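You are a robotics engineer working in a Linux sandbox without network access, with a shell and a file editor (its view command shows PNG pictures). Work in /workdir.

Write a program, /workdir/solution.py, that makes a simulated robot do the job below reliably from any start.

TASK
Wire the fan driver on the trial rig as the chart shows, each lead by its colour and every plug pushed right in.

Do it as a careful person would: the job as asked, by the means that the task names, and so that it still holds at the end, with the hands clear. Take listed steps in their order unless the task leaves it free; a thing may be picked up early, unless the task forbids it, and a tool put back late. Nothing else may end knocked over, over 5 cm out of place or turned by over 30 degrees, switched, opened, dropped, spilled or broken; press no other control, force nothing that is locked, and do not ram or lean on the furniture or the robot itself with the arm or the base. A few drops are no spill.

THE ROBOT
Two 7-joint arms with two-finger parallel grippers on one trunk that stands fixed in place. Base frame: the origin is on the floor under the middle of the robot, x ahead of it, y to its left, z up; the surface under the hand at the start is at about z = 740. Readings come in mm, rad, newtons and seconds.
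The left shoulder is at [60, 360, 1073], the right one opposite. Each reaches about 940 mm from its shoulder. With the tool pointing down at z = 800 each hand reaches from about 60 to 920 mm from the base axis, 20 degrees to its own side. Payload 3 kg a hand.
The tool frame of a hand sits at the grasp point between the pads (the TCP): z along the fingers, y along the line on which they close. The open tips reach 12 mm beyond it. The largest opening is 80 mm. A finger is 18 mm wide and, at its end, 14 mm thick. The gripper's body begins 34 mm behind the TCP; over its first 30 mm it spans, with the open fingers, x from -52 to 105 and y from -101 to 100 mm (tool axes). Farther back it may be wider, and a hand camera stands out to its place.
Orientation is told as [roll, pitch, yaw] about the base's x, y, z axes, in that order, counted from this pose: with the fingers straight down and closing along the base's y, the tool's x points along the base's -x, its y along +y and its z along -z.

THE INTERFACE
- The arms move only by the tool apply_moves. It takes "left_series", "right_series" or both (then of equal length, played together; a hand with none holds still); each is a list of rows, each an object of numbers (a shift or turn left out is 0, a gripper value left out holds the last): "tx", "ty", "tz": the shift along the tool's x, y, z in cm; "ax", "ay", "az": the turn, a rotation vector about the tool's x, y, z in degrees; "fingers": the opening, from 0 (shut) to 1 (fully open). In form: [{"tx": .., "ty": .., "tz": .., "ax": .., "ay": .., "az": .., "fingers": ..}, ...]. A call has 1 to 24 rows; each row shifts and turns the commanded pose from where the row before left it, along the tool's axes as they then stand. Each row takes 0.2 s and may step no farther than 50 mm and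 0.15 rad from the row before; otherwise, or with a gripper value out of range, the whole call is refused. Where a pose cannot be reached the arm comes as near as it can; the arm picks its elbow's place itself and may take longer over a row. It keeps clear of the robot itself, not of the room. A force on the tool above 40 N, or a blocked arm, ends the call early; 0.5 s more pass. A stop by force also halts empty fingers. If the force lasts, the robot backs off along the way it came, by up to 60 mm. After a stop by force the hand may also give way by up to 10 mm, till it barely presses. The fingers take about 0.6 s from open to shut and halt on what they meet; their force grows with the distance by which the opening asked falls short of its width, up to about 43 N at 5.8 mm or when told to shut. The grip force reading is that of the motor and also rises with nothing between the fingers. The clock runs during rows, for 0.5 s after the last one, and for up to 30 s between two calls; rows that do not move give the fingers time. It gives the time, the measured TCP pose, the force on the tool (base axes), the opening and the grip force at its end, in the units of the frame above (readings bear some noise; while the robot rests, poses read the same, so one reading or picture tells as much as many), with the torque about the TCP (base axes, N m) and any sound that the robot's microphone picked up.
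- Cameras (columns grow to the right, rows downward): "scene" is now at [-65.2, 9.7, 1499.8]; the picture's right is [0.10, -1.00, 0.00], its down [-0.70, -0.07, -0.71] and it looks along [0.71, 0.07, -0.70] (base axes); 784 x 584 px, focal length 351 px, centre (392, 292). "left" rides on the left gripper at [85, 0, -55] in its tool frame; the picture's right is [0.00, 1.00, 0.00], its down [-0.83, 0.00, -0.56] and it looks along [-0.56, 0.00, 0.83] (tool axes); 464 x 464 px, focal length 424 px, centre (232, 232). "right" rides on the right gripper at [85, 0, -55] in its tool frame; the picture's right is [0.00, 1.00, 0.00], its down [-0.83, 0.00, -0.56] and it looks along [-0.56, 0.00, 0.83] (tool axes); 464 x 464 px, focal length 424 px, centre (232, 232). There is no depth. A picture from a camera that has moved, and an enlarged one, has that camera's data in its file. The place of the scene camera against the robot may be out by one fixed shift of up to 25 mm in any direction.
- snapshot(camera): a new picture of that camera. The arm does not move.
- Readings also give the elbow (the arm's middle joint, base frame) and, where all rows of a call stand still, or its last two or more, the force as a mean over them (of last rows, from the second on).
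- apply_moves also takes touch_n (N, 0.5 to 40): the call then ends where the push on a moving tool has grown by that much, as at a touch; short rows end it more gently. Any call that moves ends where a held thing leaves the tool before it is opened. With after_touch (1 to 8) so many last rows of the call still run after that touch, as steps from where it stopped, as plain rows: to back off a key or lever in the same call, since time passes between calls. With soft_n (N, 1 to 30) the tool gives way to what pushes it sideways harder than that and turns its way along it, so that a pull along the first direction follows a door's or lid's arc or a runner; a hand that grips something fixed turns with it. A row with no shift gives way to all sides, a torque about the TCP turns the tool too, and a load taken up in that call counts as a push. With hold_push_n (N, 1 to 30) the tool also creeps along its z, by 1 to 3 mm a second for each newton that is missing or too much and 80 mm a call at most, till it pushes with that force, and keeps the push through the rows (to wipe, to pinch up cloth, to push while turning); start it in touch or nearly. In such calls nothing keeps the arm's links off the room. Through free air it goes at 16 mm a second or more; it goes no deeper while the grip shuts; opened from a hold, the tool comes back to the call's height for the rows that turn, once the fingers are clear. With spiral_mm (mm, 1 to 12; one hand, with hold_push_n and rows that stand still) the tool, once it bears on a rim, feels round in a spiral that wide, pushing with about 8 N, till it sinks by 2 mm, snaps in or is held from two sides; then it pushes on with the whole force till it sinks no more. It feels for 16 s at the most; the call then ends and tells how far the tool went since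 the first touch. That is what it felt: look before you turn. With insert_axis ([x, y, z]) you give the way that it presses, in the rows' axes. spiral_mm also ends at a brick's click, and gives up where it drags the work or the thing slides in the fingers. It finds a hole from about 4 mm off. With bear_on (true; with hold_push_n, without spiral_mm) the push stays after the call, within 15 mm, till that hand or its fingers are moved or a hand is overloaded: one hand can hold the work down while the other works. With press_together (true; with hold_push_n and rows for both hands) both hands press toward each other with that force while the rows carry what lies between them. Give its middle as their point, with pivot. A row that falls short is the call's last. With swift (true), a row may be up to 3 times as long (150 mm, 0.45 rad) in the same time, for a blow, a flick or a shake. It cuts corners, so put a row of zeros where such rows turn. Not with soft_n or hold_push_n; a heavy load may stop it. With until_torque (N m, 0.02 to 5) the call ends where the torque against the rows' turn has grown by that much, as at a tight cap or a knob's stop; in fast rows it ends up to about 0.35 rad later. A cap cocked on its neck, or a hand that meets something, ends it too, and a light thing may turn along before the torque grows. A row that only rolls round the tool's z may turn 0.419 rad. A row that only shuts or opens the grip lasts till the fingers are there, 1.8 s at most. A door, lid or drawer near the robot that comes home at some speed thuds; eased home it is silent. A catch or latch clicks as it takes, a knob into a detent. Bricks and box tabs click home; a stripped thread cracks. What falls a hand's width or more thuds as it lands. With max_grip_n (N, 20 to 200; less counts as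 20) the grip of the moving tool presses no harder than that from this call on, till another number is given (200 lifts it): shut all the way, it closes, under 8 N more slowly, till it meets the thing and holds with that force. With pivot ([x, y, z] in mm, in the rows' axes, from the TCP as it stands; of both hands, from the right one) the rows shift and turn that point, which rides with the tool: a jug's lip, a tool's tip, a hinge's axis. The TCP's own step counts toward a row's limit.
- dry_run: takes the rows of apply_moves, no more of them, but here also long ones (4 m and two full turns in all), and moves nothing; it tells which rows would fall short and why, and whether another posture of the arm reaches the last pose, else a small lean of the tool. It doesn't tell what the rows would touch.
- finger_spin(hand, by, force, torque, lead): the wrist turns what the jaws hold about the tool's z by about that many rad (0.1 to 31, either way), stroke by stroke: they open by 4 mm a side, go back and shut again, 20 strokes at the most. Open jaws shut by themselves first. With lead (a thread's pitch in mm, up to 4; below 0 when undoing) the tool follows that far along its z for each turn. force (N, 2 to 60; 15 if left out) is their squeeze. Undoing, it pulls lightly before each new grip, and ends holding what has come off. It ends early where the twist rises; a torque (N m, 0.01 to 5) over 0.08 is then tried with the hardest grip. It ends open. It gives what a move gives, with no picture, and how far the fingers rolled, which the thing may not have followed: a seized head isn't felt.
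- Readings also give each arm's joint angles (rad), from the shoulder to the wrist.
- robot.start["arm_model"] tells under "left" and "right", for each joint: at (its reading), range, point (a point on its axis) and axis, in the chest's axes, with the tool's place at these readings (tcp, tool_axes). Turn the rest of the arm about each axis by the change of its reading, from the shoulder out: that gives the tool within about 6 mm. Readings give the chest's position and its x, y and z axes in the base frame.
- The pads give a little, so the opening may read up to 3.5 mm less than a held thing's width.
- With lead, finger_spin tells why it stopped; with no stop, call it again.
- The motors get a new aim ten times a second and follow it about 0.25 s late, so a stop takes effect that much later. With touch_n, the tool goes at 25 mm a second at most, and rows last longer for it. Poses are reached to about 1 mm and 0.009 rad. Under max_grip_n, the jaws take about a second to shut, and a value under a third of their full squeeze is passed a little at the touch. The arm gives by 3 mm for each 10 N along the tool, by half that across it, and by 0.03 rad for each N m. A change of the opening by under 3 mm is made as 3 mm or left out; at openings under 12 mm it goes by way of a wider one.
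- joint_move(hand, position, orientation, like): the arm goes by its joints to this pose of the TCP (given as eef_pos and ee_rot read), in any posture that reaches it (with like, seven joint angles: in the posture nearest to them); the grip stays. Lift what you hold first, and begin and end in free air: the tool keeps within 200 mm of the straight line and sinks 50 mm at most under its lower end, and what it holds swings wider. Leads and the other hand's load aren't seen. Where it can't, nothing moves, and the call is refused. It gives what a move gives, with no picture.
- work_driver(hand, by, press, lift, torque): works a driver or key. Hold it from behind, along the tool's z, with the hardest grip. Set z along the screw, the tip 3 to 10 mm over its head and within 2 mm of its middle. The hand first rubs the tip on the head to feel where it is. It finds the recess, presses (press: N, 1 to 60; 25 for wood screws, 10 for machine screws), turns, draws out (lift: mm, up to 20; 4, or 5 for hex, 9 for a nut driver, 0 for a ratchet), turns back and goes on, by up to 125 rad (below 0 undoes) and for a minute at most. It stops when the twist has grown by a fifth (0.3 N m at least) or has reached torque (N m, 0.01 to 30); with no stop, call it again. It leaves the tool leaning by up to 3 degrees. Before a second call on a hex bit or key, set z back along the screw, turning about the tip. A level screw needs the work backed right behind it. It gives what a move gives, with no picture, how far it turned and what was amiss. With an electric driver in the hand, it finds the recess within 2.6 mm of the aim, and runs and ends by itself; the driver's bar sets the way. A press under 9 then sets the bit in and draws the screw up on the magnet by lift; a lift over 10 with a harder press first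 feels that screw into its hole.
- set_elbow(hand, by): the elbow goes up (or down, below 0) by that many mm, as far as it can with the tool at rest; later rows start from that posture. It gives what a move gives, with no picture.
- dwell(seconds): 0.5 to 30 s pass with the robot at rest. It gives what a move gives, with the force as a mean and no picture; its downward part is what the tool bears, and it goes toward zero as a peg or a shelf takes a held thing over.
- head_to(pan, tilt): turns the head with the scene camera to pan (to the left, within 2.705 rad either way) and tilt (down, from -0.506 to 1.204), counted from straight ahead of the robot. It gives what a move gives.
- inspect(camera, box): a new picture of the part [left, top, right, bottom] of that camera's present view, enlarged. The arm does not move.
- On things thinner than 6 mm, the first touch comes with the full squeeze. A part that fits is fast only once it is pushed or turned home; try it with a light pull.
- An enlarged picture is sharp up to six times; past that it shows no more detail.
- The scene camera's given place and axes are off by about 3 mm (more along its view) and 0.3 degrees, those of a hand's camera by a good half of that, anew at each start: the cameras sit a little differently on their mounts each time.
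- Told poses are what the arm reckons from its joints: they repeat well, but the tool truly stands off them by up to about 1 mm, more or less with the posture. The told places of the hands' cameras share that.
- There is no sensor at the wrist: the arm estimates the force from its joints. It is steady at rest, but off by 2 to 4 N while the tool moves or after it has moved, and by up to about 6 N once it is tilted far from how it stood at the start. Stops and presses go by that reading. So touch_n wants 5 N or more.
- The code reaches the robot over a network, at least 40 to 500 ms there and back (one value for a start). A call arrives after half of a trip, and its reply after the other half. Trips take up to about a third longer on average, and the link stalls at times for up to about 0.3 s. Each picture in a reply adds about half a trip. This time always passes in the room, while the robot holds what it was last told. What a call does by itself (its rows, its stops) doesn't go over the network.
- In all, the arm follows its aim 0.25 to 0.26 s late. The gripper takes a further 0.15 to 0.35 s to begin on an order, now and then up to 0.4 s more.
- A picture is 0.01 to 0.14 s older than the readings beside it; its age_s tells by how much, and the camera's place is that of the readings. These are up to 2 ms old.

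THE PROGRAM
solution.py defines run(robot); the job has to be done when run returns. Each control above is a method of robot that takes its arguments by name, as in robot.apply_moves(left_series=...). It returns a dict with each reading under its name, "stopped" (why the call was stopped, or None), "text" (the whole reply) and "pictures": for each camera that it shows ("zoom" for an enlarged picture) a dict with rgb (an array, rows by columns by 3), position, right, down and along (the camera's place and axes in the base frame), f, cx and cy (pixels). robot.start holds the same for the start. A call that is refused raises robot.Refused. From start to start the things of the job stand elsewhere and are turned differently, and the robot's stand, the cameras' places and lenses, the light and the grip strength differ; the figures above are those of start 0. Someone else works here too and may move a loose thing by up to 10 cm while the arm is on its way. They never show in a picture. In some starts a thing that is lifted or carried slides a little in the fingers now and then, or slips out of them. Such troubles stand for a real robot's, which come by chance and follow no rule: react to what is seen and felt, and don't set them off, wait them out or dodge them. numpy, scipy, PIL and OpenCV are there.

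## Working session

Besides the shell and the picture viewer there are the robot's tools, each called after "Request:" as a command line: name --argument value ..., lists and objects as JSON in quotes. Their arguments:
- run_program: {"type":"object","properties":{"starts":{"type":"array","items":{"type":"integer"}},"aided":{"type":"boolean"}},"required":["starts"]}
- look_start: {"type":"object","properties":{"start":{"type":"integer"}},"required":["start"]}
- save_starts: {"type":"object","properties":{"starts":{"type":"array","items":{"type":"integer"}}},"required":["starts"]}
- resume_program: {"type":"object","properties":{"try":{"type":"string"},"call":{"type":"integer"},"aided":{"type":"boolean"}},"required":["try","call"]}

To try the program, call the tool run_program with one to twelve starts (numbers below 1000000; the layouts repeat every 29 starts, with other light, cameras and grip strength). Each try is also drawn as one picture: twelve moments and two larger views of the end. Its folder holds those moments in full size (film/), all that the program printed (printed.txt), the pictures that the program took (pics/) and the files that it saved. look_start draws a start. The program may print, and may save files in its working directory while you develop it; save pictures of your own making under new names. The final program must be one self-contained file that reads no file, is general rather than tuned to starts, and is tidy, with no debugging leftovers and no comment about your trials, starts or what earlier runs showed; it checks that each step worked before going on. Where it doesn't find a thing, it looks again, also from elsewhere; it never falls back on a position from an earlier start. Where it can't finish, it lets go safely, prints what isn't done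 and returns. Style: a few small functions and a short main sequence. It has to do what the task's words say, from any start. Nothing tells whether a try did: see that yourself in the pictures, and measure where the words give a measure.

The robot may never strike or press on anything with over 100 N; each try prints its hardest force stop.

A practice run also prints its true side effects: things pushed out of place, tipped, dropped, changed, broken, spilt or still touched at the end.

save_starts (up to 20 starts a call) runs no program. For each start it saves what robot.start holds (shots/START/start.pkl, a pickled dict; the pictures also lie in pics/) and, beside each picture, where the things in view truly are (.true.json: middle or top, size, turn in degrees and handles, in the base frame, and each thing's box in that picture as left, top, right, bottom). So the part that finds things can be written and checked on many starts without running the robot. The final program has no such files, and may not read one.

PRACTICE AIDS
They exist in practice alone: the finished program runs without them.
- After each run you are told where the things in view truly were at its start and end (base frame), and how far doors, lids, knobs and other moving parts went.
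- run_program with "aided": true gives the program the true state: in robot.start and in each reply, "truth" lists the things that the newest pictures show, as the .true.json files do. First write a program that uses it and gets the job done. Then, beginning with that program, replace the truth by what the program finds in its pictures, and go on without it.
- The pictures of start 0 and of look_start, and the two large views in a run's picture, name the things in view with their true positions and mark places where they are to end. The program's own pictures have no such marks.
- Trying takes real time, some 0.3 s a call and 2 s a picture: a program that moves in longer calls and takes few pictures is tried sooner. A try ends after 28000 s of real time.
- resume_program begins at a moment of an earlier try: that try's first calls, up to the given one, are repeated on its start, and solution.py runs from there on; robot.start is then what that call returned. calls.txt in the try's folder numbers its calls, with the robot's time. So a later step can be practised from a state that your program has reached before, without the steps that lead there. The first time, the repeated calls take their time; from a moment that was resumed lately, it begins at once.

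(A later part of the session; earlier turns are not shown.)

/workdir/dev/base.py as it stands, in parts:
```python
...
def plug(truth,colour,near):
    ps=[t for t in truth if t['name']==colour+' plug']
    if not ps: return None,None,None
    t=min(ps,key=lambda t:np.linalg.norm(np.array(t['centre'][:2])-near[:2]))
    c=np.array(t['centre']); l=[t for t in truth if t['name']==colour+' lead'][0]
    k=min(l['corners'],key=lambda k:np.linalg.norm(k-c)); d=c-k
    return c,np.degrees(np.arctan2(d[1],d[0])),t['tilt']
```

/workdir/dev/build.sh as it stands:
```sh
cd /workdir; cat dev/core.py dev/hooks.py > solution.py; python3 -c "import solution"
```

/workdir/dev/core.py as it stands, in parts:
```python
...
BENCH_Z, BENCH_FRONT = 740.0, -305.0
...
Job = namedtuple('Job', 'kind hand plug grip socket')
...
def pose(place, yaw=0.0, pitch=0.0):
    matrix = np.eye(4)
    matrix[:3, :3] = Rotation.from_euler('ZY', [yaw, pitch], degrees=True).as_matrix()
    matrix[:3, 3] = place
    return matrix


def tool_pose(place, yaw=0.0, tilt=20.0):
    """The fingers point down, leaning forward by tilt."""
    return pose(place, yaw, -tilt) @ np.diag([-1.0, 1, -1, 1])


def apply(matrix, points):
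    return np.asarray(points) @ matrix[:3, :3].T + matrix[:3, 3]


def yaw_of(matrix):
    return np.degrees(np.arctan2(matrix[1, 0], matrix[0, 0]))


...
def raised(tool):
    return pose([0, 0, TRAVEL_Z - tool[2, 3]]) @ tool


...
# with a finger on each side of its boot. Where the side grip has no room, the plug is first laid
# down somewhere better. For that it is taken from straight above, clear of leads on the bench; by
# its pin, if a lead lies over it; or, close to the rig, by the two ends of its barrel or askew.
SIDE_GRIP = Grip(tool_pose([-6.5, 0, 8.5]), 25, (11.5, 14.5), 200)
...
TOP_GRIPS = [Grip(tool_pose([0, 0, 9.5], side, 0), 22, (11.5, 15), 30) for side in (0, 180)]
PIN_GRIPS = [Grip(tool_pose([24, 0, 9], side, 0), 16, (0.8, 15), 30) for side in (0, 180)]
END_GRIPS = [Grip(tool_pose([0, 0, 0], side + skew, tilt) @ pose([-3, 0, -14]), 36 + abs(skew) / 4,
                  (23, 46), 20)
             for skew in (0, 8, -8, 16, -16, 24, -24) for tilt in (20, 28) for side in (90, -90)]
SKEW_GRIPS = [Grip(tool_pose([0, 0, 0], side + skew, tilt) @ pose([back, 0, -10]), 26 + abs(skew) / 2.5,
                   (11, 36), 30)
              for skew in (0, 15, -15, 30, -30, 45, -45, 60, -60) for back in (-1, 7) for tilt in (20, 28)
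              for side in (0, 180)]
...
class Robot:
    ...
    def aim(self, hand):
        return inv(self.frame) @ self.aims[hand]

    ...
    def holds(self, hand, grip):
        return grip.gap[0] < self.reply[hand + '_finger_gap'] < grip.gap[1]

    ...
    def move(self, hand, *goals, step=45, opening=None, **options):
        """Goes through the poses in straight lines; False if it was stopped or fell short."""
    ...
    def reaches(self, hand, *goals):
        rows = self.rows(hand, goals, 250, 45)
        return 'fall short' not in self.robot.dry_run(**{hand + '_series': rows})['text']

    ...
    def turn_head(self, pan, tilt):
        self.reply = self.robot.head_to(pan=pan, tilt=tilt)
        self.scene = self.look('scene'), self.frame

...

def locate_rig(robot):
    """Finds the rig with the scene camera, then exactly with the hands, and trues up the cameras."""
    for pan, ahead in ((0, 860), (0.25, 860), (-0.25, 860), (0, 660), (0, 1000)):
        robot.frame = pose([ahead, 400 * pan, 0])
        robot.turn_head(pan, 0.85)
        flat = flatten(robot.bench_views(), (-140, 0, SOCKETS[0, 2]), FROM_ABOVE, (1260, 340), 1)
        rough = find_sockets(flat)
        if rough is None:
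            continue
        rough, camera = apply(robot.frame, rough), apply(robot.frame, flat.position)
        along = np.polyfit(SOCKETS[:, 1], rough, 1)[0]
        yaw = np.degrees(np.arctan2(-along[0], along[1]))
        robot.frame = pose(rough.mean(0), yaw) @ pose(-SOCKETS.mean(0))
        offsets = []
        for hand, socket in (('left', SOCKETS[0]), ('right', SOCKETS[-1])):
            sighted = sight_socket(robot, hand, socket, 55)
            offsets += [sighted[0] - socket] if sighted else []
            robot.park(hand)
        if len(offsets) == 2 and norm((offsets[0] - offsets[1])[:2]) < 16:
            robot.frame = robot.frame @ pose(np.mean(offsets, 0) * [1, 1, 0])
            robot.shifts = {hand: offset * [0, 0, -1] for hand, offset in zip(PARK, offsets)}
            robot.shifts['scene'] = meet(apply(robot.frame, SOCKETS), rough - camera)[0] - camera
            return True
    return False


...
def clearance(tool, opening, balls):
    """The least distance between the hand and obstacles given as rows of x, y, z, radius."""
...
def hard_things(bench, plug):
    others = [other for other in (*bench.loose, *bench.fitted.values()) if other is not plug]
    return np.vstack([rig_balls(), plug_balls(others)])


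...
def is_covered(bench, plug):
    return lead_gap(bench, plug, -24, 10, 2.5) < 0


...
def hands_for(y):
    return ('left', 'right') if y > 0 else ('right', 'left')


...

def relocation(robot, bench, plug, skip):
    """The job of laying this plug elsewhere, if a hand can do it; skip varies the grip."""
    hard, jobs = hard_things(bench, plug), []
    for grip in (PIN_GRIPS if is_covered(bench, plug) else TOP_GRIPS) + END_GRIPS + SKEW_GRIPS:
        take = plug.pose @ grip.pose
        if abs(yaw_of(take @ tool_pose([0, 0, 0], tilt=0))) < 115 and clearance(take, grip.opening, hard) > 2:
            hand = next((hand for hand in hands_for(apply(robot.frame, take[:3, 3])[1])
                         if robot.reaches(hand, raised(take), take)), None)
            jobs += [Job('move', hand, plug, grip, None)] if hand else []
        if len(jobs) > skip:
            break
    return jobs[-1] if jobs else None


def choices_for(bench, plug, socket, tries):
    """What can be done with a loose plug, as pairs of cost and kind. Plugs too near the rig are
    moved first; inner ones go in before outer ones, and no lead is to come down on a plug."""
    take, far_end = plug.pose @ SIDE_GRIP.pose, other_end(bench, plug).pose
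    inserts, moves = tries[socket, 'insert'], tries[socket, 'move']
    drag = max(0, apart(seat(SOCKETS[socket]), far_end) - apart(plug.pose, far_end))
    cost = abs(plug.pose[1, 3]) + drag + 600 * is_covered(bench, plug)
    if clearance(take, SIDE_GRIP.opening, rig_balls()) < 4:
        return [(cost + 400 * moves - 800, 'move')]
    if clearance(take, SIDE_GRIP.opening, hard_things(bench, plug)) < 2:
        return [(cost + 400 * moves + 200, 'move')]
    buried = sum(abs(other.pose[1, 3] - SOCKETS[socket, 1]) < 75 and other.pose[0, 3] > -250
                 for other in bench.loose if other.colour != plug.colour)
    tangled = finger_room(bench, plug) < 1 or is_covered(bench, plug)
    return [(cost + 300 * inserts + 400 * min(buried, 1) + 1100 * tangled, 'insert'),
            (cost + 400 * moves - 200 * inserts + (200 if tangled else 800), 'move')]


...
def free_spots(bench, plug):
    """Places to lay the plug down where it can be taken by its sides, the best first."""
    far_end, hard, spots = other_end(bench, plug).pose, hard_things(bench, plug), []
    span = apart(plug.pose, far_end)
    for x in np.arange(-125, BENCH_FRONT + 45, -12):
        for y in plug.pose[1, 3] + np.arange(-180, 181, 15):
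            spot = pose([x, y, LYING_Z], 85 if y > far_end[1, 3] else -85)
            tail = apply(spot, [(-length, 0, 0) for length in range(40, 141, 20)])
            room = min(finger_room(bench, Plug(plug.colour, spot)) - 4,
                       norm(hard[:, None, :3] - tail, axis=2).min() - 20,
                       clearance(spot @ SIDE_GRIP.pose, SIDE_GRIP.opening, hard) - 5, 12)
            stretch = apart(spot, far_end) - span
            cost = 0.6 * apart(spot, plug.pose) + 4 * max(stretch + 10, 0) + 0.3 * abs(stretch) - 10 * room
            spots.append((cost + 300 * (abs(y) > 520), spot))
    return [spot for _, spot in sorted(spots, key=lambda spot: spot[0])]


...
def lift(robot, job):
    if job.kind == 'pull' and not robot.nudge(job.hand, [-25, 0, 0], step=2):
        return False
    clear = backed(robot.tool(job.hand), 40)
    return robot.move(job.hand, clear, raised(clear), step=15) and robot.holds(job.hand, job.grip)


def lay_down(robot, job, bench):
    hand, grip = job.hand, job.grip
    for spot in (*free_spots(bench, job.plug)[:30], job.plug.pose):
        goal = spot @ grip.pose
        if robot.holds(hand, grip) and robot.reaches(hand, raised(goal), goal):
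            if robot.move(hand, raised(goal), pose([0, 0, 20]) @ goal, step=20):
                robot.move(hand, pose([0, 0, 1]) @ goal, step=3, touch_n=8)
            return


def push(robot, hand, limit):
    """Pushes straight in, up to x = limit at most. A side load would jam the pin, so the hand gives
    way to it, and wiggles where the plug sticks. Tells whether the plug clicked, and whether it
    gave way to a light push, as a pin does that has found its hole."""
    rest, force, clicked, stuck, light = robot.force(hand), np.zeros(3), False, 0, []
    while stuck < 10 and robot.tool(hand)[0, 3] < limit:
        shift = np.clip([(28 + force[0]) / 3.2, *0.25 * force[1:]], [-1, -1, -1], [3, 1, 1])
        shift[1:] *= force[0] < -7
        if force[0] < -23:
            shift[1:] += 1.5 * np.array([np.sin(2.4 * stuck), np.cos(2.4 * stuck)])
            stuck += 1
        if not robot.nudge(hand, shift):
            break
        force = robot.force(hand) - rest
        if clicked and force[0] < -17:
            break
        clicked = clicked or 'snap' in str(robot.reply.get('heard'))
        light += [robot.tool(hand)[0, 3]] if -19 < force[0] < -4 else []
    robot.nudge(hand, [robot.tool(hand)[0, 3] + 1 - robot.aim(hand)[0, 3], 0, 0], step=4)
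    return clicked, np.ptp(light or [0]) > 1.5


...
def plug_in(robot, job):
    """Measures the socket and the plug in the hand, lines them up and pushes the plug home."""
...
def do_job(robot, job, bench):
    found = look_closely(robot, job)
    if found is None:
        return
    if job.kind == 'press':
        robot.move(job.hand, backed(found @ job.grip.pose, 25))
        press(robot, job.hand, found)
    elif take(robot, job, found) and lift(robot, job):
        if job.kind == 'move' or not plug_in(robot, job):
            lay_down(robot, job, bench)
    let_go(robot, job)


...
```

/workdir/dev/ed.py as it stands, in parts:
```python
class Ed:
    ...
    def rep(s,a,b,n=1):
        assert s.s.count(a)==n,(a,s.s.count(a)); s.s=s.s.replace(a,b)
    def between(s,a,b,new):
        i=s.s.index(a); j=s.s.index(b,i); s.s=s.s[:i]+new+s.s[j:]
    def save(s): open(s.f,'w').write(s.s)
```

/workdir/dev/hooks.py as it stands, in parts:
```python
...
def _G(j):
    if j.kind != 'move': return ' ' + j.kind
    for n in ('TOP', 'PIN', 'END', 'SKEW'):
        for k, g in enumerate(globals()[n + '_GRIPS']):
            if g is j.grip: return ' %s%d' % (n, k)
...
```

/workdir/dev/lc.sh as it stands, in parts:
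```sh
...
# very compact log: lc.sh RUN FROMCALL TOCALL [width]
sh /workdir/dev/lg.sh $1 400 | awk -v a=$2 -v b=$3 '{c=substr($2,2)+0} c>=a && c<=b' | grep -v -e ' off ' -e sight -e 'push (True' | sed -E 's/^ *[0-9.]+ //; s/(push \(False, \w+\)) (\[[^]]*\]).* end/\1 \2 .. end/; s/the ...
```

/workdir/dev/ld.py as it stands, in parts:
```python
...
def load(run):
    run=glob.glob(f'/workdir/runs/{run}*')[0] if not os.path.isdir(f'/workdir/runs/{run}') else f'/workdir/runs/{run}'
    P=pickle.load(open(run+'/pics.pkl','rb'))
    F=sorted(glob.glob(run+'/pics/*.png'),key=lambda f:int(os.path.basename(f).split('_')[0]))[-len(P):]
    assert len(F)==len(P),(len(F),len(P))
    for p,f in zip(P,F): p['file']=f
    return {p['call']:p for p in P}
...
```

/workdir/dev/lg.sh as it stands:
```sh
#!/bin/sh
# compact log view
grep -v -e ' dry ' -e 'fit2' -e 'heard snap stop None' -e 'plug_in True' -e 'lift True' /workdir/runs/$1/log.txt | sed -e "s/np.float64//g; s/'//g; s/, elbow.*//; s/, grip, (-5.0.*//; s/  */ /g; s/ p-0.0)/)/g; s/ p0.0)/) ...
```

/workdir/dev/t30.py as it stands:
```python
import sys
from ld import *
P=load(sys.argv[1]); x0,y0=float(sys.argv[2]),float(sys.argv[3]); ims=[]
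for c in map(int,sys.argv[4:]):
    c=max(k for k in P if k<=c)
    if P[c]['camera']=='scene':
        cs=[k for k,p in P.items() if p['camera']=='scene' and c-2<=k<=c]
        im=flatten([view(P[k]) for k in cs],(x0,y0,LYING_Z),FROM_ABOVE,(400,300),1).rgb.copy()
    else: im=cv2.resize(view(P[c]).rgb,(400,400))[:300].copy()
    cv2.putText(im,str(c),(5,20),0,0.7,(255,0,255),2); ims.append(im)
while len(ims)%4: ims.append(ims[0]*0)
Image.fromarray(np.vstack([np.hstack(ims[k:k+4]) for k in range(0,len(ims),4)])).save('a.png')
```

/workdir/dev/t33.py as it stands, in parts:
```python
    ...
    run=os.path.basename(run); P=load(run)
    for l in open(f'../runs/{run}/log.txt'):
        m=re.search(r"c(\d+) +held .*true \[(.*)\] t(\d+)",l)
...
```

```bash
cd /workdir/dev; cp core.py core_v3.py; cat > e33.py <<'EOF'
from ed import Ed
e=Ed('core.py')
e.rep('''# down somewhere better. For that it is taken from straight above, clear of leads on the bench; by
# its pin, if a lead lies over it; or, close to the rig, by the two ends of its barrel or askew.''',
'''# down somewhere better. For that it is taken from straight above, clear of leads on the bench, or,
# close to the rig, by the two ends of its barrel or askew. By its pin it is drawn from under a lead.''')
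e.between('def relocation(','def choices_for(','''def relocation(robot, bench, plug, skip):
    """The job of getting this plug to a better place, if a hand can do it; skip varies the grip."""
    hard, jobs = hard_things(bench, plug), []
    ways = [('draw', grip) for grip in PIN_GRIPS if is_covered(bench, plug)]
    for kind, grip in ways + [('move', grip) for grip in TOP_GRIPS + END_GRIPS + SKEW_GRIPS]:
        take = plug.pose @ grip.pose
        if abs(yaw_of(take @ tool_pose([0, 0, 0], tilt=0))) < 115 and clearance(take, grip.opening, hard) > 2:
            hand = next((hand for hand in hands_for(apply(robot.frame, take[:3, 3])[1])
                         if robot.reaches(hand, raised(take), take)), None)
            jobs += [Job(kind, hand, plug, grip, None)] if hand else []
        if len(jobs) > skip:
            break
    return jobs[-1] if jobs else None


''')
e.rep("SIDE_GRIP.opening, hard) - 5, 12)","SIDE_GRIP.opening, hard) - 5, 16)")
e.between('def lay_down(','def push(','''def lay_down(robot, job, bench):
    """Carries the plug to a free spot, or back if a lead catches on the way, and sets it down."""
    hand, grip = job.hand, job.grip
    goals = (spot @ grip.pose for spot in free_spots(bench, job.plug)[:30])
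    goal = next((goal for goal in goals if robot.reaches(hand, raised(goal), goal)), None)
    if goal is None or not robot.move(hand, raised(goal), step=20, touch_n=12):
        goal = job.plug.pose @ grip.pose
    if robot.holds(hand, grip) and robot.move(hand, raised(goal), pose([0, 0, 20]) @ goal, step=20):
        robot.move(hand, pose([0, 0, 1]) @ goal, step=3, touch_n=8)


def draw_out(robot, job, bench):
    """Slides the plug, pin first and low over the bench, out from under the lead across it."""
    start, hard = pose([0, 0, 5]) @ robot.aim(job.hand), hard_things(bench, job.plug)
    goal = start
    for length in range(10, 61, 10):
        ahead = pose(length * job.plug.pose[:3, 0]) @ start
        if clearance(ahead, job.grip.opening, hard) < 3 or ahead[0, 3] < BENCH_FRONT + 35:
            break
        goal = ahead
    robot.move(job.hand, start, goal, step=5, touch_n=10)


''')
e.rep('''    elif take(robot, job, found) and lift(robot, job):
        if job.kind == 'move' or not plug_in(robot, job):
            lay_down(robot, job, bench)
''','''    elif take(robot, job, found):
        if job.kind == 'draw':
            draw_out(robot, job, bench)
        elif lift(robot, job) and (job.kind == 'move' or not plug_in(robot, job)):
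            lay_down(robot, job, bench)
''')
e.save()
EOF
cat ed.py; python3 e33.py; sed -i "s/if j.kind != 'move': return ' ' + j.kind/if j.kind not in ('move', 'draw'): return ' ' + j.kind/" hooks.py; cd ..; sh dev/build.sh; python3 -c "import solution"; grep -n "relocation\|draw" dev/core.py; sed -n 378,383p runs/021_start20/calls.txt | cut -c1-150; cat dev/x2.py | head -40
```

```text
class Ed:
    def __init__(s,f='core.py'): s.f=f; s.s=open(f).read()
    def rep(s,a,b,n=1):
        assert s.s.count(a)==n,(a,s.s.count(a)); s.s=s.s.replace(a,b)
    def between(s,a,b,new):
        i=s.s.index(a); j=s.s.index(b,i); s.s=s.s[:i]+new+s.s[j:]
    def save(s): open(s.f,'w').write(s.s)
87:# close to the rig, by the two ends of its barrel or askew. By its pin it is drawn from under a lead.
592:def relocation(robot, bench, plug, skip):
595:    ways = [('draw', grip) for grip in PIN_GRIPS if is_covered(bench, plug)]
637:        job = (relocation(robot, bench, plug, tries[socket, kind] % 4) if kind == 'move'
691:    """Opens the hand and draws it far back along the fingers, so that any lead slips off them."""
714:def draw_out(robot, job, bench):
793:        if job.kind == 'draw':
794:            draw_out(robot, job, bench)
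378 474.5 s inspect
379 474.6 s inspect
380 474.7 s inspect
381 475.6 s dry_run
382 475.7 s dry_run
383 479.3 s apply_moves


def run(robot):
    np.set_printoptions(precision=0, suppress=True)
    r = Robot(robot); hand = 'right'
    print(r.tool(hand)[:3, 3], r.force(hand))
    for k in range(9):
        ok = r.move(hand, backed(r.aim(hand), 30), touch_n=15)
        print(ok, r.tool(hand)[:3, 3], r.force(hand), r.reply.get('heard'))
        if k in (0, 3, 8): r.look(hand); r.look('scene', [250, 130, 600, 400])
        if not ok: break
```

```bash
cd /workdir/dev; cat > resume.py <<'EOF'
# usage: python3 resume.py RUN  -> writes ../solution.py that skips locate_rig, using that run's calibration
import sys,re,pickle,numpy as np
run='/workdir/runs/'+sys.argv[1]
P=pickle.load(open(run+'/pics.pkl','rb')); log=open(run+'/log.txt').read()
frame=P[-1]['frame']
scene=[float(v) for v in re.search(r'RIG True.*shift \[([^]]*)\]',log).group(1).split()]
z=[float(m.split()[2]) for m in re.findall(r'sight \[([^]]*)\]',log[:log.index('RIG True')])][-2:]
extra=f'''
def locate_rig(robot):
    robot.frame = np.array({frame.tolist()})
    robot.shifts = dict(scene=np.array({scene}), left=np.array([0, 0, {-z[0]}]), right=np.array([0, 0, {-z[1]}]))
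    robot.turn_head(0, 0.85)
    return True
'''
open('/workdir/solution.py','w').write(open('core.py').read()+extra+open('hooks.py').read())
EOF
python3 resume.py 021_start20; cd ..; python3 -c "import solution"; sed -n 372,378p runs/021_start20/calls.txt
```

```text
372 460.3 s apply_moves
373 461.3 s apply_moves
374 463.3 s apply_moves
375 465.5 s apply_moves
376 468.3 s apply_moves
377 474.4 s joint_move
378 474.5 s inspect
```

Request:
resume_program --try "021_start20" --call 377 --aided true

```text
start 20: the program ran to its end; ended at 542 s after 58 calls; force stops 0; side effects: none; picture: runs/022_start20/film.png
truly, at the start (base frame, mm): red lead middle [650.0, 107.0, 743.0]; red plug middle [659.0, 364.0, 747.0], turned 177.0 degrees; red plug middle [642.0, -149.0, 747.0], turned -1.0 degrees; blue lead middle [600.0, -119.0, 743.0]; blue plug middle [600.0, 97.0, 747.0], turned 172.0 degrees; blue plug middle [600.0, -336.0, 747.0], turned 5.0 degrees; green lead middle [555.0, 106.0, 743.0]; green plug middle [604.0, 352.0, 747.0], turned 168.0 degrees; green plug middle [525.0, -143.0, 747.0], turned -2.0 degrees; yellow lead middle [499.0, -139.0, 743.0]; yellow plug middle [433.0, 154.0, 747.0], turned 13.0 degrees; yellow plug middle [563.0, -434.0, 747.0], turned -168.0 degrees
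truly, at the end (base frame, mm): red lead middle [586.0, 148.0, 755.0]; red plug middle [696.0, 305.0, 774.0], turned 90.0 degrees; red plug middle [696.0, 27.0, 774.0], turned 93.0 degrees; blue lead middle [620.0, -77.0, 758.0]; blue plug middle [696.0, -27.0, 774.0], turned -89.0 degrees; blue plug middle [696.0, -190.0, 774.0], turned -98.0 degrees; green lead middle [583.0, 59.0, 753.0]; green plug middle [696.0, 185.0, 774.0], turned 84.0 degrees; yellow lead middle [575.0, -132.0, 754.0]; yellow plug middle [696.0, -310.0, 774.0], turned -94.0 degrees
jobs 2 laid 0 takefail 0 press 0 noclick 0 pins 1 pulls 0 closefail 0 infail 0 stops 0 clock 542 real 104
```

```bash
cd /workdir; sh dev/lg.sh 022_start20 200 | sed -E 's/^ *[0-9.]+ //'; cd dev; python3 t30.py 022_start20 -140 90 5 10 23 25; cd ..; sh dev/build.sh
```

```text
c4 RIG True (710.6 -2.1 0.0 y0) shift [ -4.4 -13.4 -13.2]
c5 CHART (red, green, yellow, red, blue, green, blue, yellow)
c8 SURVEY b(-140 93 y66) | in 0:-0.3,0.2 1:-0.5,0.2 2:-0.1,-0.0 3:-0.0,-0.1 5:-0.4,0.1 6:-0.0,-0.2 7:-0.8,-0.0
c9 JOB (left, blue, (-139.7 92.8 y66), socket, None, PIN0, room -6 COVERED)
c12 close (-139.4 94.7 y67) true [-141.2 94.6 747. ] t90
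c15 take True gap 4.0 z 755.4
c22 SURVEY b(-117 147 y74) | in 0:-0.2,0.1 1:-0.4,0.2 2:-0.0,-0.0 3:-0.0,-0.1 5:-0.4,0.1 6:0.0,-0.2 7:-0.9,-0.1
c23 JOB (left, blue, (-116.6 147.0 y74), socket, 4, insert, room 15)
c26 close (-115.7 149.9 y74) true [-118. 149.5 747. ] t90
c29 take True gap 12.6 z 754.7
c36 sight [-0.8 -0. 0.2]
c36 held (-0.0 -1.7 0.6 y0 p-0.7) score 1.01 true [-53.8 -54.7 829. ] t90 vs [-52.1 -56.5 828.3]
c51 push (True, True) [-35.9 -25.3 781.6] -33.0/-1,2,-1 -30.2/-1,2,-1 -27.2/1,1,-1 -27.1/8,3,1 -24.4/9,5,2 -23.6/14,3,2 -20.7/13,5,-0 -18.8/15,3,-0* -18.6/22,4,1 -18.6/-3,-3,-5 end [-18.6 -25. 
c58 SURVEY | in 0:-0.4,0.1 1:-0.4,0.2 2:-0.1,-0.4 3:-0.2,-0.4 4:0.1,0.0 5:-0.4,0.1 6:-0.0,-0.2 7:-0.8,-0.1
c58 JOB None
```

View /workdir/dev/a.png

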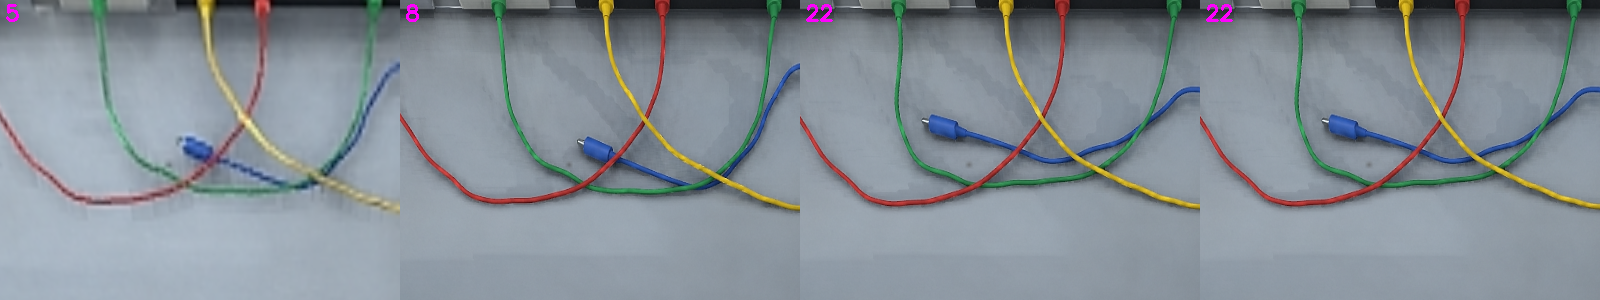

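Request:
run_program --starts '[26,27,28,0,2,3,4,5,7,8,9,15]' --aided true

```text
start 26: the program ran to its end; ended at 519 s after 387 calls; force stops 0; side effects: none; picture: runs/023_start26/film.png
truly, at the start (base frame, mm): red lead middle [634.0, -79.0, 743.0]; red plug middle [646.0, 175.0, 747.0], turned -172.0 degrees; red plug middle [626.0, -335.0, 747.0], turned -2.0 degrees; blue lead middle [631.0, -45.0, 743.0]; blue plug middle [597.0, 167.0, 747.0], turned 161.0 degrees; blue plug middle [657.0, -259.0, 747.0], turned 123.0 degrees; green lead middle [560.0, 49.0, 743.0]; green plug middle [597.0, 295.0, 747.0], turned 172.0 degrees; green plug middle [521.0, -197.0, 747.0], turned -6.0 degrees; yellow lead middle [534.0, 56.0, 743.0]; yellow plug middle [466.0, 349.0, 747.0], turned 14.0 degrees; yellow plug middle [604.0, -237.0, 747.0], turned -169.0 degrees
truly, at the end (base frame, mm): red lead middle [588.0, 151.0, 754.0]; red plug middle [696.0, 305.0, 774.0], turned -90.0 degrees; red plug middle [696.0, 27.0, 774.0], turned -90.0 degrees; blue lead middle [600.0, -75.0, 758.0]; blue plug middle [696.0, -27.0, 774.0], turned -88.0 degrees; blue plug middle [696.0, -190.0, 774.0], turned -91.0 degrees; green lead middle [583.0, 47.0, 752.0]; green plug middle [696.0, 185.0, 774.0], turned 88.0 degrees; green plug middle [696.0, -81.0, 774.0], turned 104.0 degrees; yellow lead middle [573.0, -108.0, 752.0]; yellow plug middle [696.0, 81.0, 774.0], turned -98.0 degrees; yellow plug middle [696.0, -310.0, 774.0], turned 159.0 degrees
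jobs 12 laid 4 takefail 0 press 0 noclick 0 pins 0 pulls 0 closefail 0 infail 0 stops 0 clock 518 real 771

start 27: the program ran to its end; ended at 454 s after 366 calls; force stops 0; side effects: none; picture: runs/023_start27/film.png
truly, at the start (base frame, mm): red lead middle [670.0, 0.0, 743.0]; red plug middle [608.0, 244.0, 747.0], turned 7.0 degrees; red plug middle [702.0, -246.0, 747.0], turned 170.0 degrees; blue lead middle [572.0, -57.0, 743.0]; blue plug middle [531.0, 156.0, 747.0], turned -178.0 degrees; blue plug middle [612.0, -269.0, 747.0], turned 16.0 degrees; green lead middle [675.0, 93.0, 743.0]; green plug middle [698.0, 343.0, 747.0], turned -6.0 degrees; green plug middle [643.0, -155.0, 747.0], turned 177.0 degrees; yellow lead middle [552.0, -67.0, 743.0]; yellow plug middle [491.0, 228.0, 747.0], turned 12.0 degrees; yellow plug middle [611.0, -363.0, 747.0], turned -169.0 degrees
truly, at the end (base frame, mm): red lead middle [641.0, 133.0, 756.0]; red plug middle [746.0, 305.0, 773.0], turned -91.0 degrees; red plug middle [746.0, 27.0, 774.0], turned -90.0 degrees; blue lead middle [647.0, -79.0, 757.0]; blue plug middle [746.0, -27.0, 774.0], turned 13.0 degrees; blue plug middle [746.0, -190.0, 774.0], turned -93.0 degrees; green lead middle [634.0, 60.0, 754.0]; green plug middle [746.0, 185.0, 774.0], turned -79.0 degrees; green plug middle [746.0, -81.0, 774.0], turned -96.0 degrees; yellow lead middle [626.0, -115.0, 754.0]; yellow plug middle [746.0, 81.0, 774.0], turned -87.0 degrees; yellow plug middle [746.0, -310.0, 774.0], turned -92.0 degrees
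jobs 11 laid 3 takefail 0 press 0 noclick 0 pins 0 pulls 0 closefail 0 infail 0 stops 1 clock 454 real 654

start 28: the program ran to its end; ended at 577 s after 390 calls; force stops 0; side effects: none; picture: runs/023_start28/film.png
truly, at the start (base frame, mm): red lead middle [655.0, 168.0, 743.0]; red plug middle [627.0, 422.0, 747.0], turned -174.0 degrees; red plug middle [684.0, -87.0, 747.0], turned 7.0 degrees; blue lead middle [600.0, 143.0, 743.0]; blue plug middle [625.0, 356.0, 747.0], turned 176.0 degrees; blue plug middle [521.0, -51.0, 747.0], turned -40.0 degrees; green lead middle [565.0, 226.0, 743.0]; green plug middle [586.0, 466.0, 747.0], turned -173.0 degrees; green plug middle [532.0, -5.0, 747.0], turned 19.0 degrees; yellow lead middle [599.0, -57.0, 743.0]; yellow plug middle [526.0, 234.0, 747.0], turned 17.0 degrees; yellow plug middle [665.0, -350.0, 747.0], turned -168.0 degrees
truly, at the end (base frame, mm): red lead middle [671.0, 277.0, 755.0]; red plug middle [746.0, 405.0, 774.0], turned 90.0 degrees; red plug middle [746.0, 127.0, 774.0], turned 90.0 degrees; blue lead middle [650.0, 26.0, 757.0]; blue plug middle [746.0, 73.0, 774.0], turned 78.0 degrees; blue plug middle [746.0, -90.0, 774.0], turned -91.0 degrees; green lead middle [632.0, 159.0, 754.0]; green plug middle [746.0, 285.0, 774.0], turned 87.0 degrees; green plug middle [746.0, 19.0, 774.0], turned -90.0 degrees; yellow lead middle [623.0, -24.0, 753.0]; yellow plug middle [746.0, 181.0, 774.0], turned -84.0 degrees; yellow plug middle [746.0, -210.0, 774.0], turned -99.0 degrees
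jobs 12 laid 4 takefail 0 press 0 noclick 0 pins 0 pulls 0 closefail 0 infail 0 stops 1 clock 575 real 761

start 0: the program ran to its end; ended at 691 s after 507 calls; force stops 1, the hardest at 40 N; side effects: none; picture: runs/023_start0/film.png
truly, at the start (base frame, mm): red lead middle [616.0, 149.0, 743.0]; red plug middle [593.0, 404.0, 747.0], turned -161.0 degrees; red plug middle [643.0, -105.0, 747.0], turned 6.0 degrees; blue lead middle [662.0, -20.0, 743.0]; blue plug middle [672.0, 195.0, 747.0], turned 168.0 degrees; blue plug middle [652.0, -237.0, 747.0], turned 4.0 degrees; green lead middle [535.0, 217.0, 743.0]; green plug middle [548.0, 468.0, 747.0], turned 177.0 degrees; green plug middle [523.0, -34.0, 747.0], turned -2.0 degrees; yellow lead middle [585.0, 174.0, 743.0]; yellow plug middle [608.0, 475.0, 747.0], turned -4.0 degrees; yellow plug middle [567.0, -126.0, 747.0], turned 175.0 degrees
truly, at the end (base frame, mm): red lead middle [594.0, 288.0, 758.0]; red plug middle [696.0, 455.0, 774.0], turned 95.0 degrees; red plug middle [696.0, 177.0, 774.0], turned 93.0 degrees; blue lead middle [601.0, 74.0, 757.0]; blue plug middle [696.0, 123.0, 774.0], turned -64.0 degrees; blue plug middle [696.0, -40.0, 774.0], turned -94.0 degrees; green lead middle [597.0, 181.0, 755.0]; green plug middle [696.0, 335.0, 774.0], turned -90.0 degrees; green plug middle [696.0, 69.0, 774.0], turned -89.0 degrees; yellow lead middle [592.0, 41.0, 752.0]; yellow plug middle [696.0, 231.0, 774.0], turned -85.0 degrees; yellow plug middle [696.0, -160.0, 774.0], turned -91.0 degrees
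jobs 16 laid 8 takefail 0 press 0 noclick 1 pins 0 pulls 0 closefail 0 infail 1 stops 3 clock 690 real 1072

start 2: the program ran to its end; ended at 458 s after 355 calls; force stops 0; side effects: none; picture: runs/023_start2/film.png
truly, at the start (base frame, mm): red lead middle [650.0, 144.0, 743.0]; red plug middle [683.0, 398.0, 747.0], turned 172.0 degrees; red plug middle [620.0, -111.0, 747.0], turned -6.0 degrees; blue lead middle [562.0, -135.0, 743.0]; blue plug middle [577.0, 81.0, 747.0], turned 167.0 degrees; blue plug middle [546.0, -351.0, 747.0], turned 1.0 degrees; green lead middle [595.0, -29.0, 743.0]; green plug middle [592.0, 222.0, 747.0], turned -180.0 degrees; green plug middle [599.0, -280.0, 747.0], turned 1.0 degrees; yellow lead middle [470.0, -65.0, 743.0]; yellow plug middle [455.0, 236.0, 747.0], turned 3.0 degrees; yellow plug middle [483.0, -366.0, 747.0], turned -178.0 degrees
truly, at the end (base frame, mm): red lead middle [590.0, 138.0, 754.0]; red plug middle [696.0, 305.0, 773.0], turned -20.0 degrees; red plug middle [696.0, 26.0, 774.0], turned -102.0 degrees; blue lead middle [596.0, -84.0, 755.0]; blue plug middle [696.0, -27.0, 774.0], turned 87.0 degrees; blue plug middle [696.0, -190.0, 774.0], turned 91.0 degrees; green lead middle [581.0, 48.0, 753.0]; green plug middle [696.0, 185.0, 773.0], turned 78.0 degrees; green plug middle [696.0, -81.0, 774.0], turned -103.0 degrees; yellow lead middle [572.0, -117.0, 754.0]; yellow plug middle [696.0, 81.0, 774.0], turned -89.0 degrees; yellow plug middle [696.0, -310.0, 774.0], turned -82.0 degrees
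jobs 11 laid 3 takefail 0 press 0 noclick 0 pins 0 pulls 0 closefail 0 infail 0 stops 0 clock 458 real 612

start 3: the program ran to its end; ended at 655 s after 519 calls; force stops 0; side effects: none; picture: runs/023_start3/film.png
truly, at the start (base frame, mm): red lead middle [609.0, -108.0, 743.0]; red plug middle [508.0, 107.0, 747.0], turned 40.0 degrees; red plug middle [613.0, -360.0, 747.0], turned 176.0 degrees; blue lead middle [549.0, 67.0, 744.0]; blue plug middle [543.0, 284.0, 747.0], turned 1.0 degrees; blue plug middle [536.0, -148.0, 747.0], turned 176.0 degrees; green lead middle [643.0, 107.0, 743.0]; green plug middle [647.0, 359.0, 747.0], turned 178.0 degrees; green plug middle [639.0, -144.0, 747.0], turned -1.0 degrees; yellow lead middle [498.0, 69.0, 743.0]; yellow plug middle [580.0, 351.0, 747.0], turned -18.0 degrees; yellow plug middle [475.0, -225.0, 747.0], turned 168.0 degrees; wiring chart middle [941.0, 112.0, 873.0], turned -91.0 degrees
truly, at the end (base frame, mm): red lead middle [630.0, 136.0, 765.0]; red plug middle [696.0, 305.0, 774.0], turned 90.0 degrees; red plug middle [696.0, 27.0, 774.0], turned 24.0 degrees; blue lead middle [588.0, -99.0, 755.0]; blue plug middle [696.0, -27.0, 774.0], turned -55.0 degrees; blue plug middle [696.0, -190.0, 774.0], turned -92.0 degrees; green lead middle [585.0, 61.0, 752.0]; green plug middle [696.0, 185.0, 774.0], turned 85.0 degrees; green plug middle [696.0, -81.0, 774.0], turned 93.0 degrees; yellow lead middle [573.0, -107.0, 754.0]; yellow plug middle [696.0, 81.0, 774.0], turned -97.0 degrees; yellow plug middle [696.0, -310.0, 774.0], turned -136.0 degrees
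jobs 19 laid 10 takefail 1 press 0 noclick 0 pins 0 pulls 0 closefail 0 infail 0 stops 4 clock 655 real 913

start 4: the program ran to its end; ended at 513 s after 361 calls; force stops 0; side effects: none; picture: runs/023_start4/film.png
truly, at the start (base frame, mm): red lead middle [678.0, -57.0, 743.0]; red plug middle [653.0, 198.0, 747.0], turned -175.0 degrees; red plug middle [705.0, -312.0, 747.0], turned 6.0 degrees; blue lead middle [620.0, -53.0, 743.0]; blue plug middle [598.0, 162.0, 747.0], turned 178.0 degrees; blue plug middle [642.0, -268.0, 747.0], turned 14.0 degrees; green lead middle [554.0, 123.0, 744.0]; green plug middle [541.0, 375.0, 747.0], turned -179.0 degrees; green plug middle [578.0, -126.0, 747.0], turned -2.0 degrees; yellow lead middle [558.0, -36.0, 743.0]; yellow plug middle [580.0, 258.0, 747.0], turned -1.0 degrees; yellow plug middle [510.0, -329.0, 747.0], turned 173.0 degrees
truly, at the end (base frame, mm): red lead middle [633.0, 162.0, 754.0]; red plug middle [746.0, 305.0, 774.0], turned -89.0 degrees; red plug middle [746.0, 27.0, 774.0], turned -90.0 degrees; blue lead middle [643.0, -90.0, 755.0]; blue plug middle [746.0, -27.0, 774.0], turned 67.0 degrees; blue plug middle [746.0, -190.0, 774.0], turned -91.0 degrees; green lead middle [638.0, 54.0, 754.0]; green plug middle [746.0, 185.0, 773.0], turned -80.0 degrees; green plug middle [746.0, -81.0, 774.0], turned 95.0 degrees; yellow lead middle [626.0, -118.0, 753.0]; yellow plug middle [746.0, 81.0, 774.0], turned -86.0 degrees; yellow plug middle [746.0, -310.0, 774.0], turned -90.0 degrees
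jobs 11 laid 3 takefail 0 press 0 noclick 0 pins 0 pulls 0 closefail 0 infail 0 stops 1 clock 512 real 722

start 5: the program ran to its end; ended at 506 s after 393 calls; force stops 1, the hardest at 40 N; side effects: none; picture: runs/023_start5/film.png
truly, at the start (base frame, mm): red lead middle [686.0, 110.0, 743.0]; red plug middle [642.0, 361.0, 747.0], turned -170.0 degrees; red plug middle [732.0, -142.0, 747.0], turned 11.0 degrees; blue lead middle [677.0, 59.0, 743.0]; blue plug middle [687.0, 275.0, 747.0], turned 175.0 degrees; blue plug middle [667.0, -158.0, 747.0], turned 1.0 degrees; green lead middle [519.0, 53.0, 743.0]; green plug middle [487.0, 302.0, 747.0], turned -173.0 degrees; green plug middle [555.0, -194.0, 747.0], turned 6.0 degrees; yellow lead middle [547.0, -47.0, 743.0]; yellow plug middle [598.0, 250.0, 747.0], turned -10.0 degrees; yellow plug middle [487.0, -341.0, 747.0], turned 169.0 degrees
truly, at the end (base frame, mm): red lead middle [634.0, 248.0, 752.0]; red plug middle [746.0, 405.0, 774.0], turned 76.0 degrees; red plug middle [746.0, 127.0, 774.0], turned -89.0 degrees; blue lead middle [645.0, 18.0, 753.0]; blue plug middle [746.0, 73.0, 774.0], turned 88.0 degrees; blue plug middle [746.0, -90.0, 774.0], turned -91.0 degrees; green lead middle [633.0, 159.0, 754.0]; green plug middle [746.0, 285.0, 774.0], turned -88.0 degrees; green plug middle [746.0, 19.0, 774.0], turned 144.0 degrees; yellow lead middle [623.0, -9.0, 753.0]; yellow plug middle [746.0, 181.0, 774.0], turned -88.0 degrees; yellow plug middle [746.0, -210.0, 774.0], turned -92.0 degrees
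jobs 13 laid 3 takefail 2 press 0 noclick 0 pins 0 pulls 0 closefail 0 infail 0 stops 2 clock 505 real 764

start 7: the program ran to its end; ended at 508 s after 416 calls; force stops 0; side effects: none; picture: runs/023_start7/film.png
truly, at the start (base frame, mm): red lead middle [670.0, 149.0, 743.0]; red plug middle [649.0, 404.0, 747.0], turned -176.0 degrees; red plug middle [693.0, -107.0, 747.0], turned 6.0 degrees; blue lead middle [628.0, 88.0, 743.0]; blue plug middle [609.0, 303.0, 747.0], turned -176.0 degrees; blue plug middle [645.0, -127.0, 747.0], turned 6.0 degrees; green lead middle [596.0, 215.0, 743.0]; green plug middle [549.0, 461.0, 747.0], turned 12.0 degrees; green plug middle [652.0, -29.0, 747.0], turned -148.0 degrees; yellow lead middle [491.0, 135.0, 743.0]; yellow plug middle [486.0, 436.0, 747.0], turned 1.0 degrees; yellow plug middle [493.0, -166.0, 747.0], turned -180.0 degrees
truly, at the end (base frame, mm): red lead middle [667.0, 284.0, 760.0]; red plug middle [746.0, 455.0, 774.0], turned -94.0 degrees; red plug middle [746.0, 177.0, 774.0], turned -91.0 degrees; blue lead middle [665.0, 88.0, 755.0]; blue plug middle [746.0, 123.0, 774.0], turned -88.0 degrees; blue plug middle [746.0, -40.0, 774.0], turned -91.0 degrees; green lead middle [630.0, 200.0, 753.0]; green plug middle [746.0, 335.0, 774.0], turned -88.0 degrees; yellow lead middle [623.0, 36.0, 752.0]; yellow plug middle [746.0, 231.0, 773.0], turned -80.0 degrees; yellow plug middle [746.0, -160.0, 774.0], turned -93.0 degrees
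jobs 13 laid 5 takefail 0 press 1 noclick 2 pins 0 pulls 0 closefail 0 infail 0 stops 2 clock 508 real 694

start 8: the program ran to its end; ended at 489 s after 359 calls; force stops 0; side effects: none; picture: runs/023_start8/film.png
truly, at the start (base frame, mm): red lead middle [633.0, 38.0, 743.0]; red plug middle [618.0, 290.0, 747.0], turned 171.0 degrees; red plug middle [651.0, -215.0, 747.0], turned 5.0 degrees; blue lead middle [613.0, 22.0, 743.0]; blue plug middle [657.0, 233.0, 747.0], turned 104.0 degrees; blue plug middle [566.0, -190.0, 747.0], turned 152.0 degrees; green lead middle [553.0, 173.0, 743.0]; green plug middle [588.0, 422.0, 747.0], turned 171.0 degrees; green plug middle [519.0, -76.0, 747.0], turned -7.0 degrees; yellow lead middle [455.0, -12.0, 743.0]; yellow plug middle [476.0, 288.0, 747.0], turned -4.0 degrees; yellow plug middle [432.0, -313.0, 747.0], turned 175.0 degrees
truly, at the end (base frame, mm): red lead middle [609.0, 234.0, 754.0]; red plug middle [696.0, 405.0, 774.0], turned 94.0 degrees; red plug middle [696.0, 127.0, 774.0], turned -86.0 degrees; blue lead middle [628.0, 22.0, 753.0]; blue plug middle [696.0, 73.0, 774.0], turned 88.0 degrees; blue plug middle [696.0, -90.0, 773.0], turned -95.0 degrees; green lead middle [594.0, 186.0, 755.0]; green plug middle [696.0, 285.0, 774.0], turned -83.0 degrees; green plug middle [696.0, 19.0, 774.0], turned 100.0 degrees; yellow lead middle [573.0, -16.0, 753.0]; yellow plug middle [696.0, 181.0, 774.0], turned -91.0 degrees; yellow plug middle [696.0, -210.0, 774.0], turned -91.0 degrees
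jobs 11 laid 3 takefail 0 press 0 noclick 0 pins 0 pulls 0 closefail 0 infail 0 stops 1 clock 489 real 675

start 9: the program ran to its end; ended at 607 s after 478 calls; force stops 0; side effects: none; picture: runs/023_start9/film.png
truly, at the start (base frame, mm): red lead middle [649.0, 136.0, 743.0]; red plug middle [618.0, 390.0, 747.0], turned -173.0 degrees; red plug middle [683.0, -118.0, 747.0], turned 8.0 degrees; blue lead middle [643.0, -27.0, 743.0]; blue plug middle [646.0, 189.0, 747.0], turned -14.0 degrees; blue plug middle [642.0, -243.0, 747.0], turned 180.0 degrees; green lead middle [532.0, 110.0, 743.0]; green plug middle [553.0, 361.0, 747.0], turned 175.0 degrees; green plug middle [513.0, -140.0, 747.0], turned -4.0 degrees; yellow lead middle [475.0, 39.0, 743.0]; yellow plug middle [447.0, 339.0, 747.0], turned 6.0 degrees; yellow plug middle [501.0, -261.0, 747.0], turned -176.0 degrees
truly, at the end (base frame, mm): red lead middle [598.0, 128.0, 755.0]; red plug middle [696.0, 305.0, 774.0], turned 90.0 degrees; red plug middle [696.0, 27.0, 774.0], turned 91.0 degrees; blue lead middle [598.0, -78.0, 758.0]; blue plug middle [696.0, -27.0, 774.0], turned -89.0 degrees; blue plug middle [696.0, -190.0, 774.0], turned -90.0 degrees; green lead middle [597.0, 59.0, 755.0]; green plug middle [696.0, 185.0, 774.0], turned -89.0 degrees; green plug middle [696.0, -81.0, 774.0], turned -90.0 degrees; yellow lead middle [574.0, -119.0, 753.0]; yellow plug middle [696.0, 81.0, 774.0], turned -88.0 degrees; yellow plug middle [696.0, -309.0, 774.0], turned -102.0 degrees
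jobs 17 laid 8 takefail 0 press 0 noclick 0 pins 1 pulls 0 closefail 0 infail 0 stops 3 clock 607 real 929

start 15: the program ran to its end; ended at 530 s after 398 calls; force stops 0; side effects: none; picture: runs/023_start15/film.png
truly, at the start (base frame, mm): red lead middle [719.0, 4.0, 743.0]; red plug middle [695.0, 256.0, 747.0], turned -173.0 degrees; red plug middle [688.0, -245.0, 747.0], turned -8.0 degrees; blue lead middle [710.0, -139.0, 743.0]; blue plug middle [644.0, 65.0, 747.0], turned 58.0 degrees; blue plug middle [737.0, -353.0, 747.0], turned 175.0 degrees; green lead middle [635.0, -74.0, 743.0]; green plug middle [607.0, 176.0, 747.0], turned -18.0 degrees; green plug middle [660.0, -324.0, 747.0], turned 16.0 degrees; yellow lead middle [589.0, -8.0, 743.0]; yellow plug middle [634.0, 290.0, 747.0], turned -8.0 degrees; yellow plug middle [543.0, -305.0, 747.0], turned 171.0 degrees
truly, at the end (base frame, mm): red lead middle [673.0, 121.0, 759.0]; red plug middle [746.0, 305.0, 774.0], turned -90.0 degrees; red plug middle [746.0, 27.0, 774.0], turned 90.0 degrees; blue lead middle [649.0, -81.0, 761.0]; blue plug middle [746.0, -27.0, 773.0], turned 77.0 degrees; blue plug middle [746.0, -190.0, 774.0], turned -146.0 degrees; green lead middle [635.0, 37.0, 754.0]; green plug middle [746.0, 185.0, 773.0], turned -79.0 degrees; green plug middle [746.0, -81.0, 774.0], turned -98.0 degrees; yellow lead middle [627.0, -100.0, 750.0]; yellow plug middle [746.0, 81.0, 774.0], turned -89.0 degrees; yellow plug middle [746.0, -310.0, 774.0], turned 166.0 degrees
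jobs 13 laid 5 takefail 0 press 0 noclick 0 pins 0 pulls 0 closefail 0 infail 0 stops 1 clock 529 real 784
```

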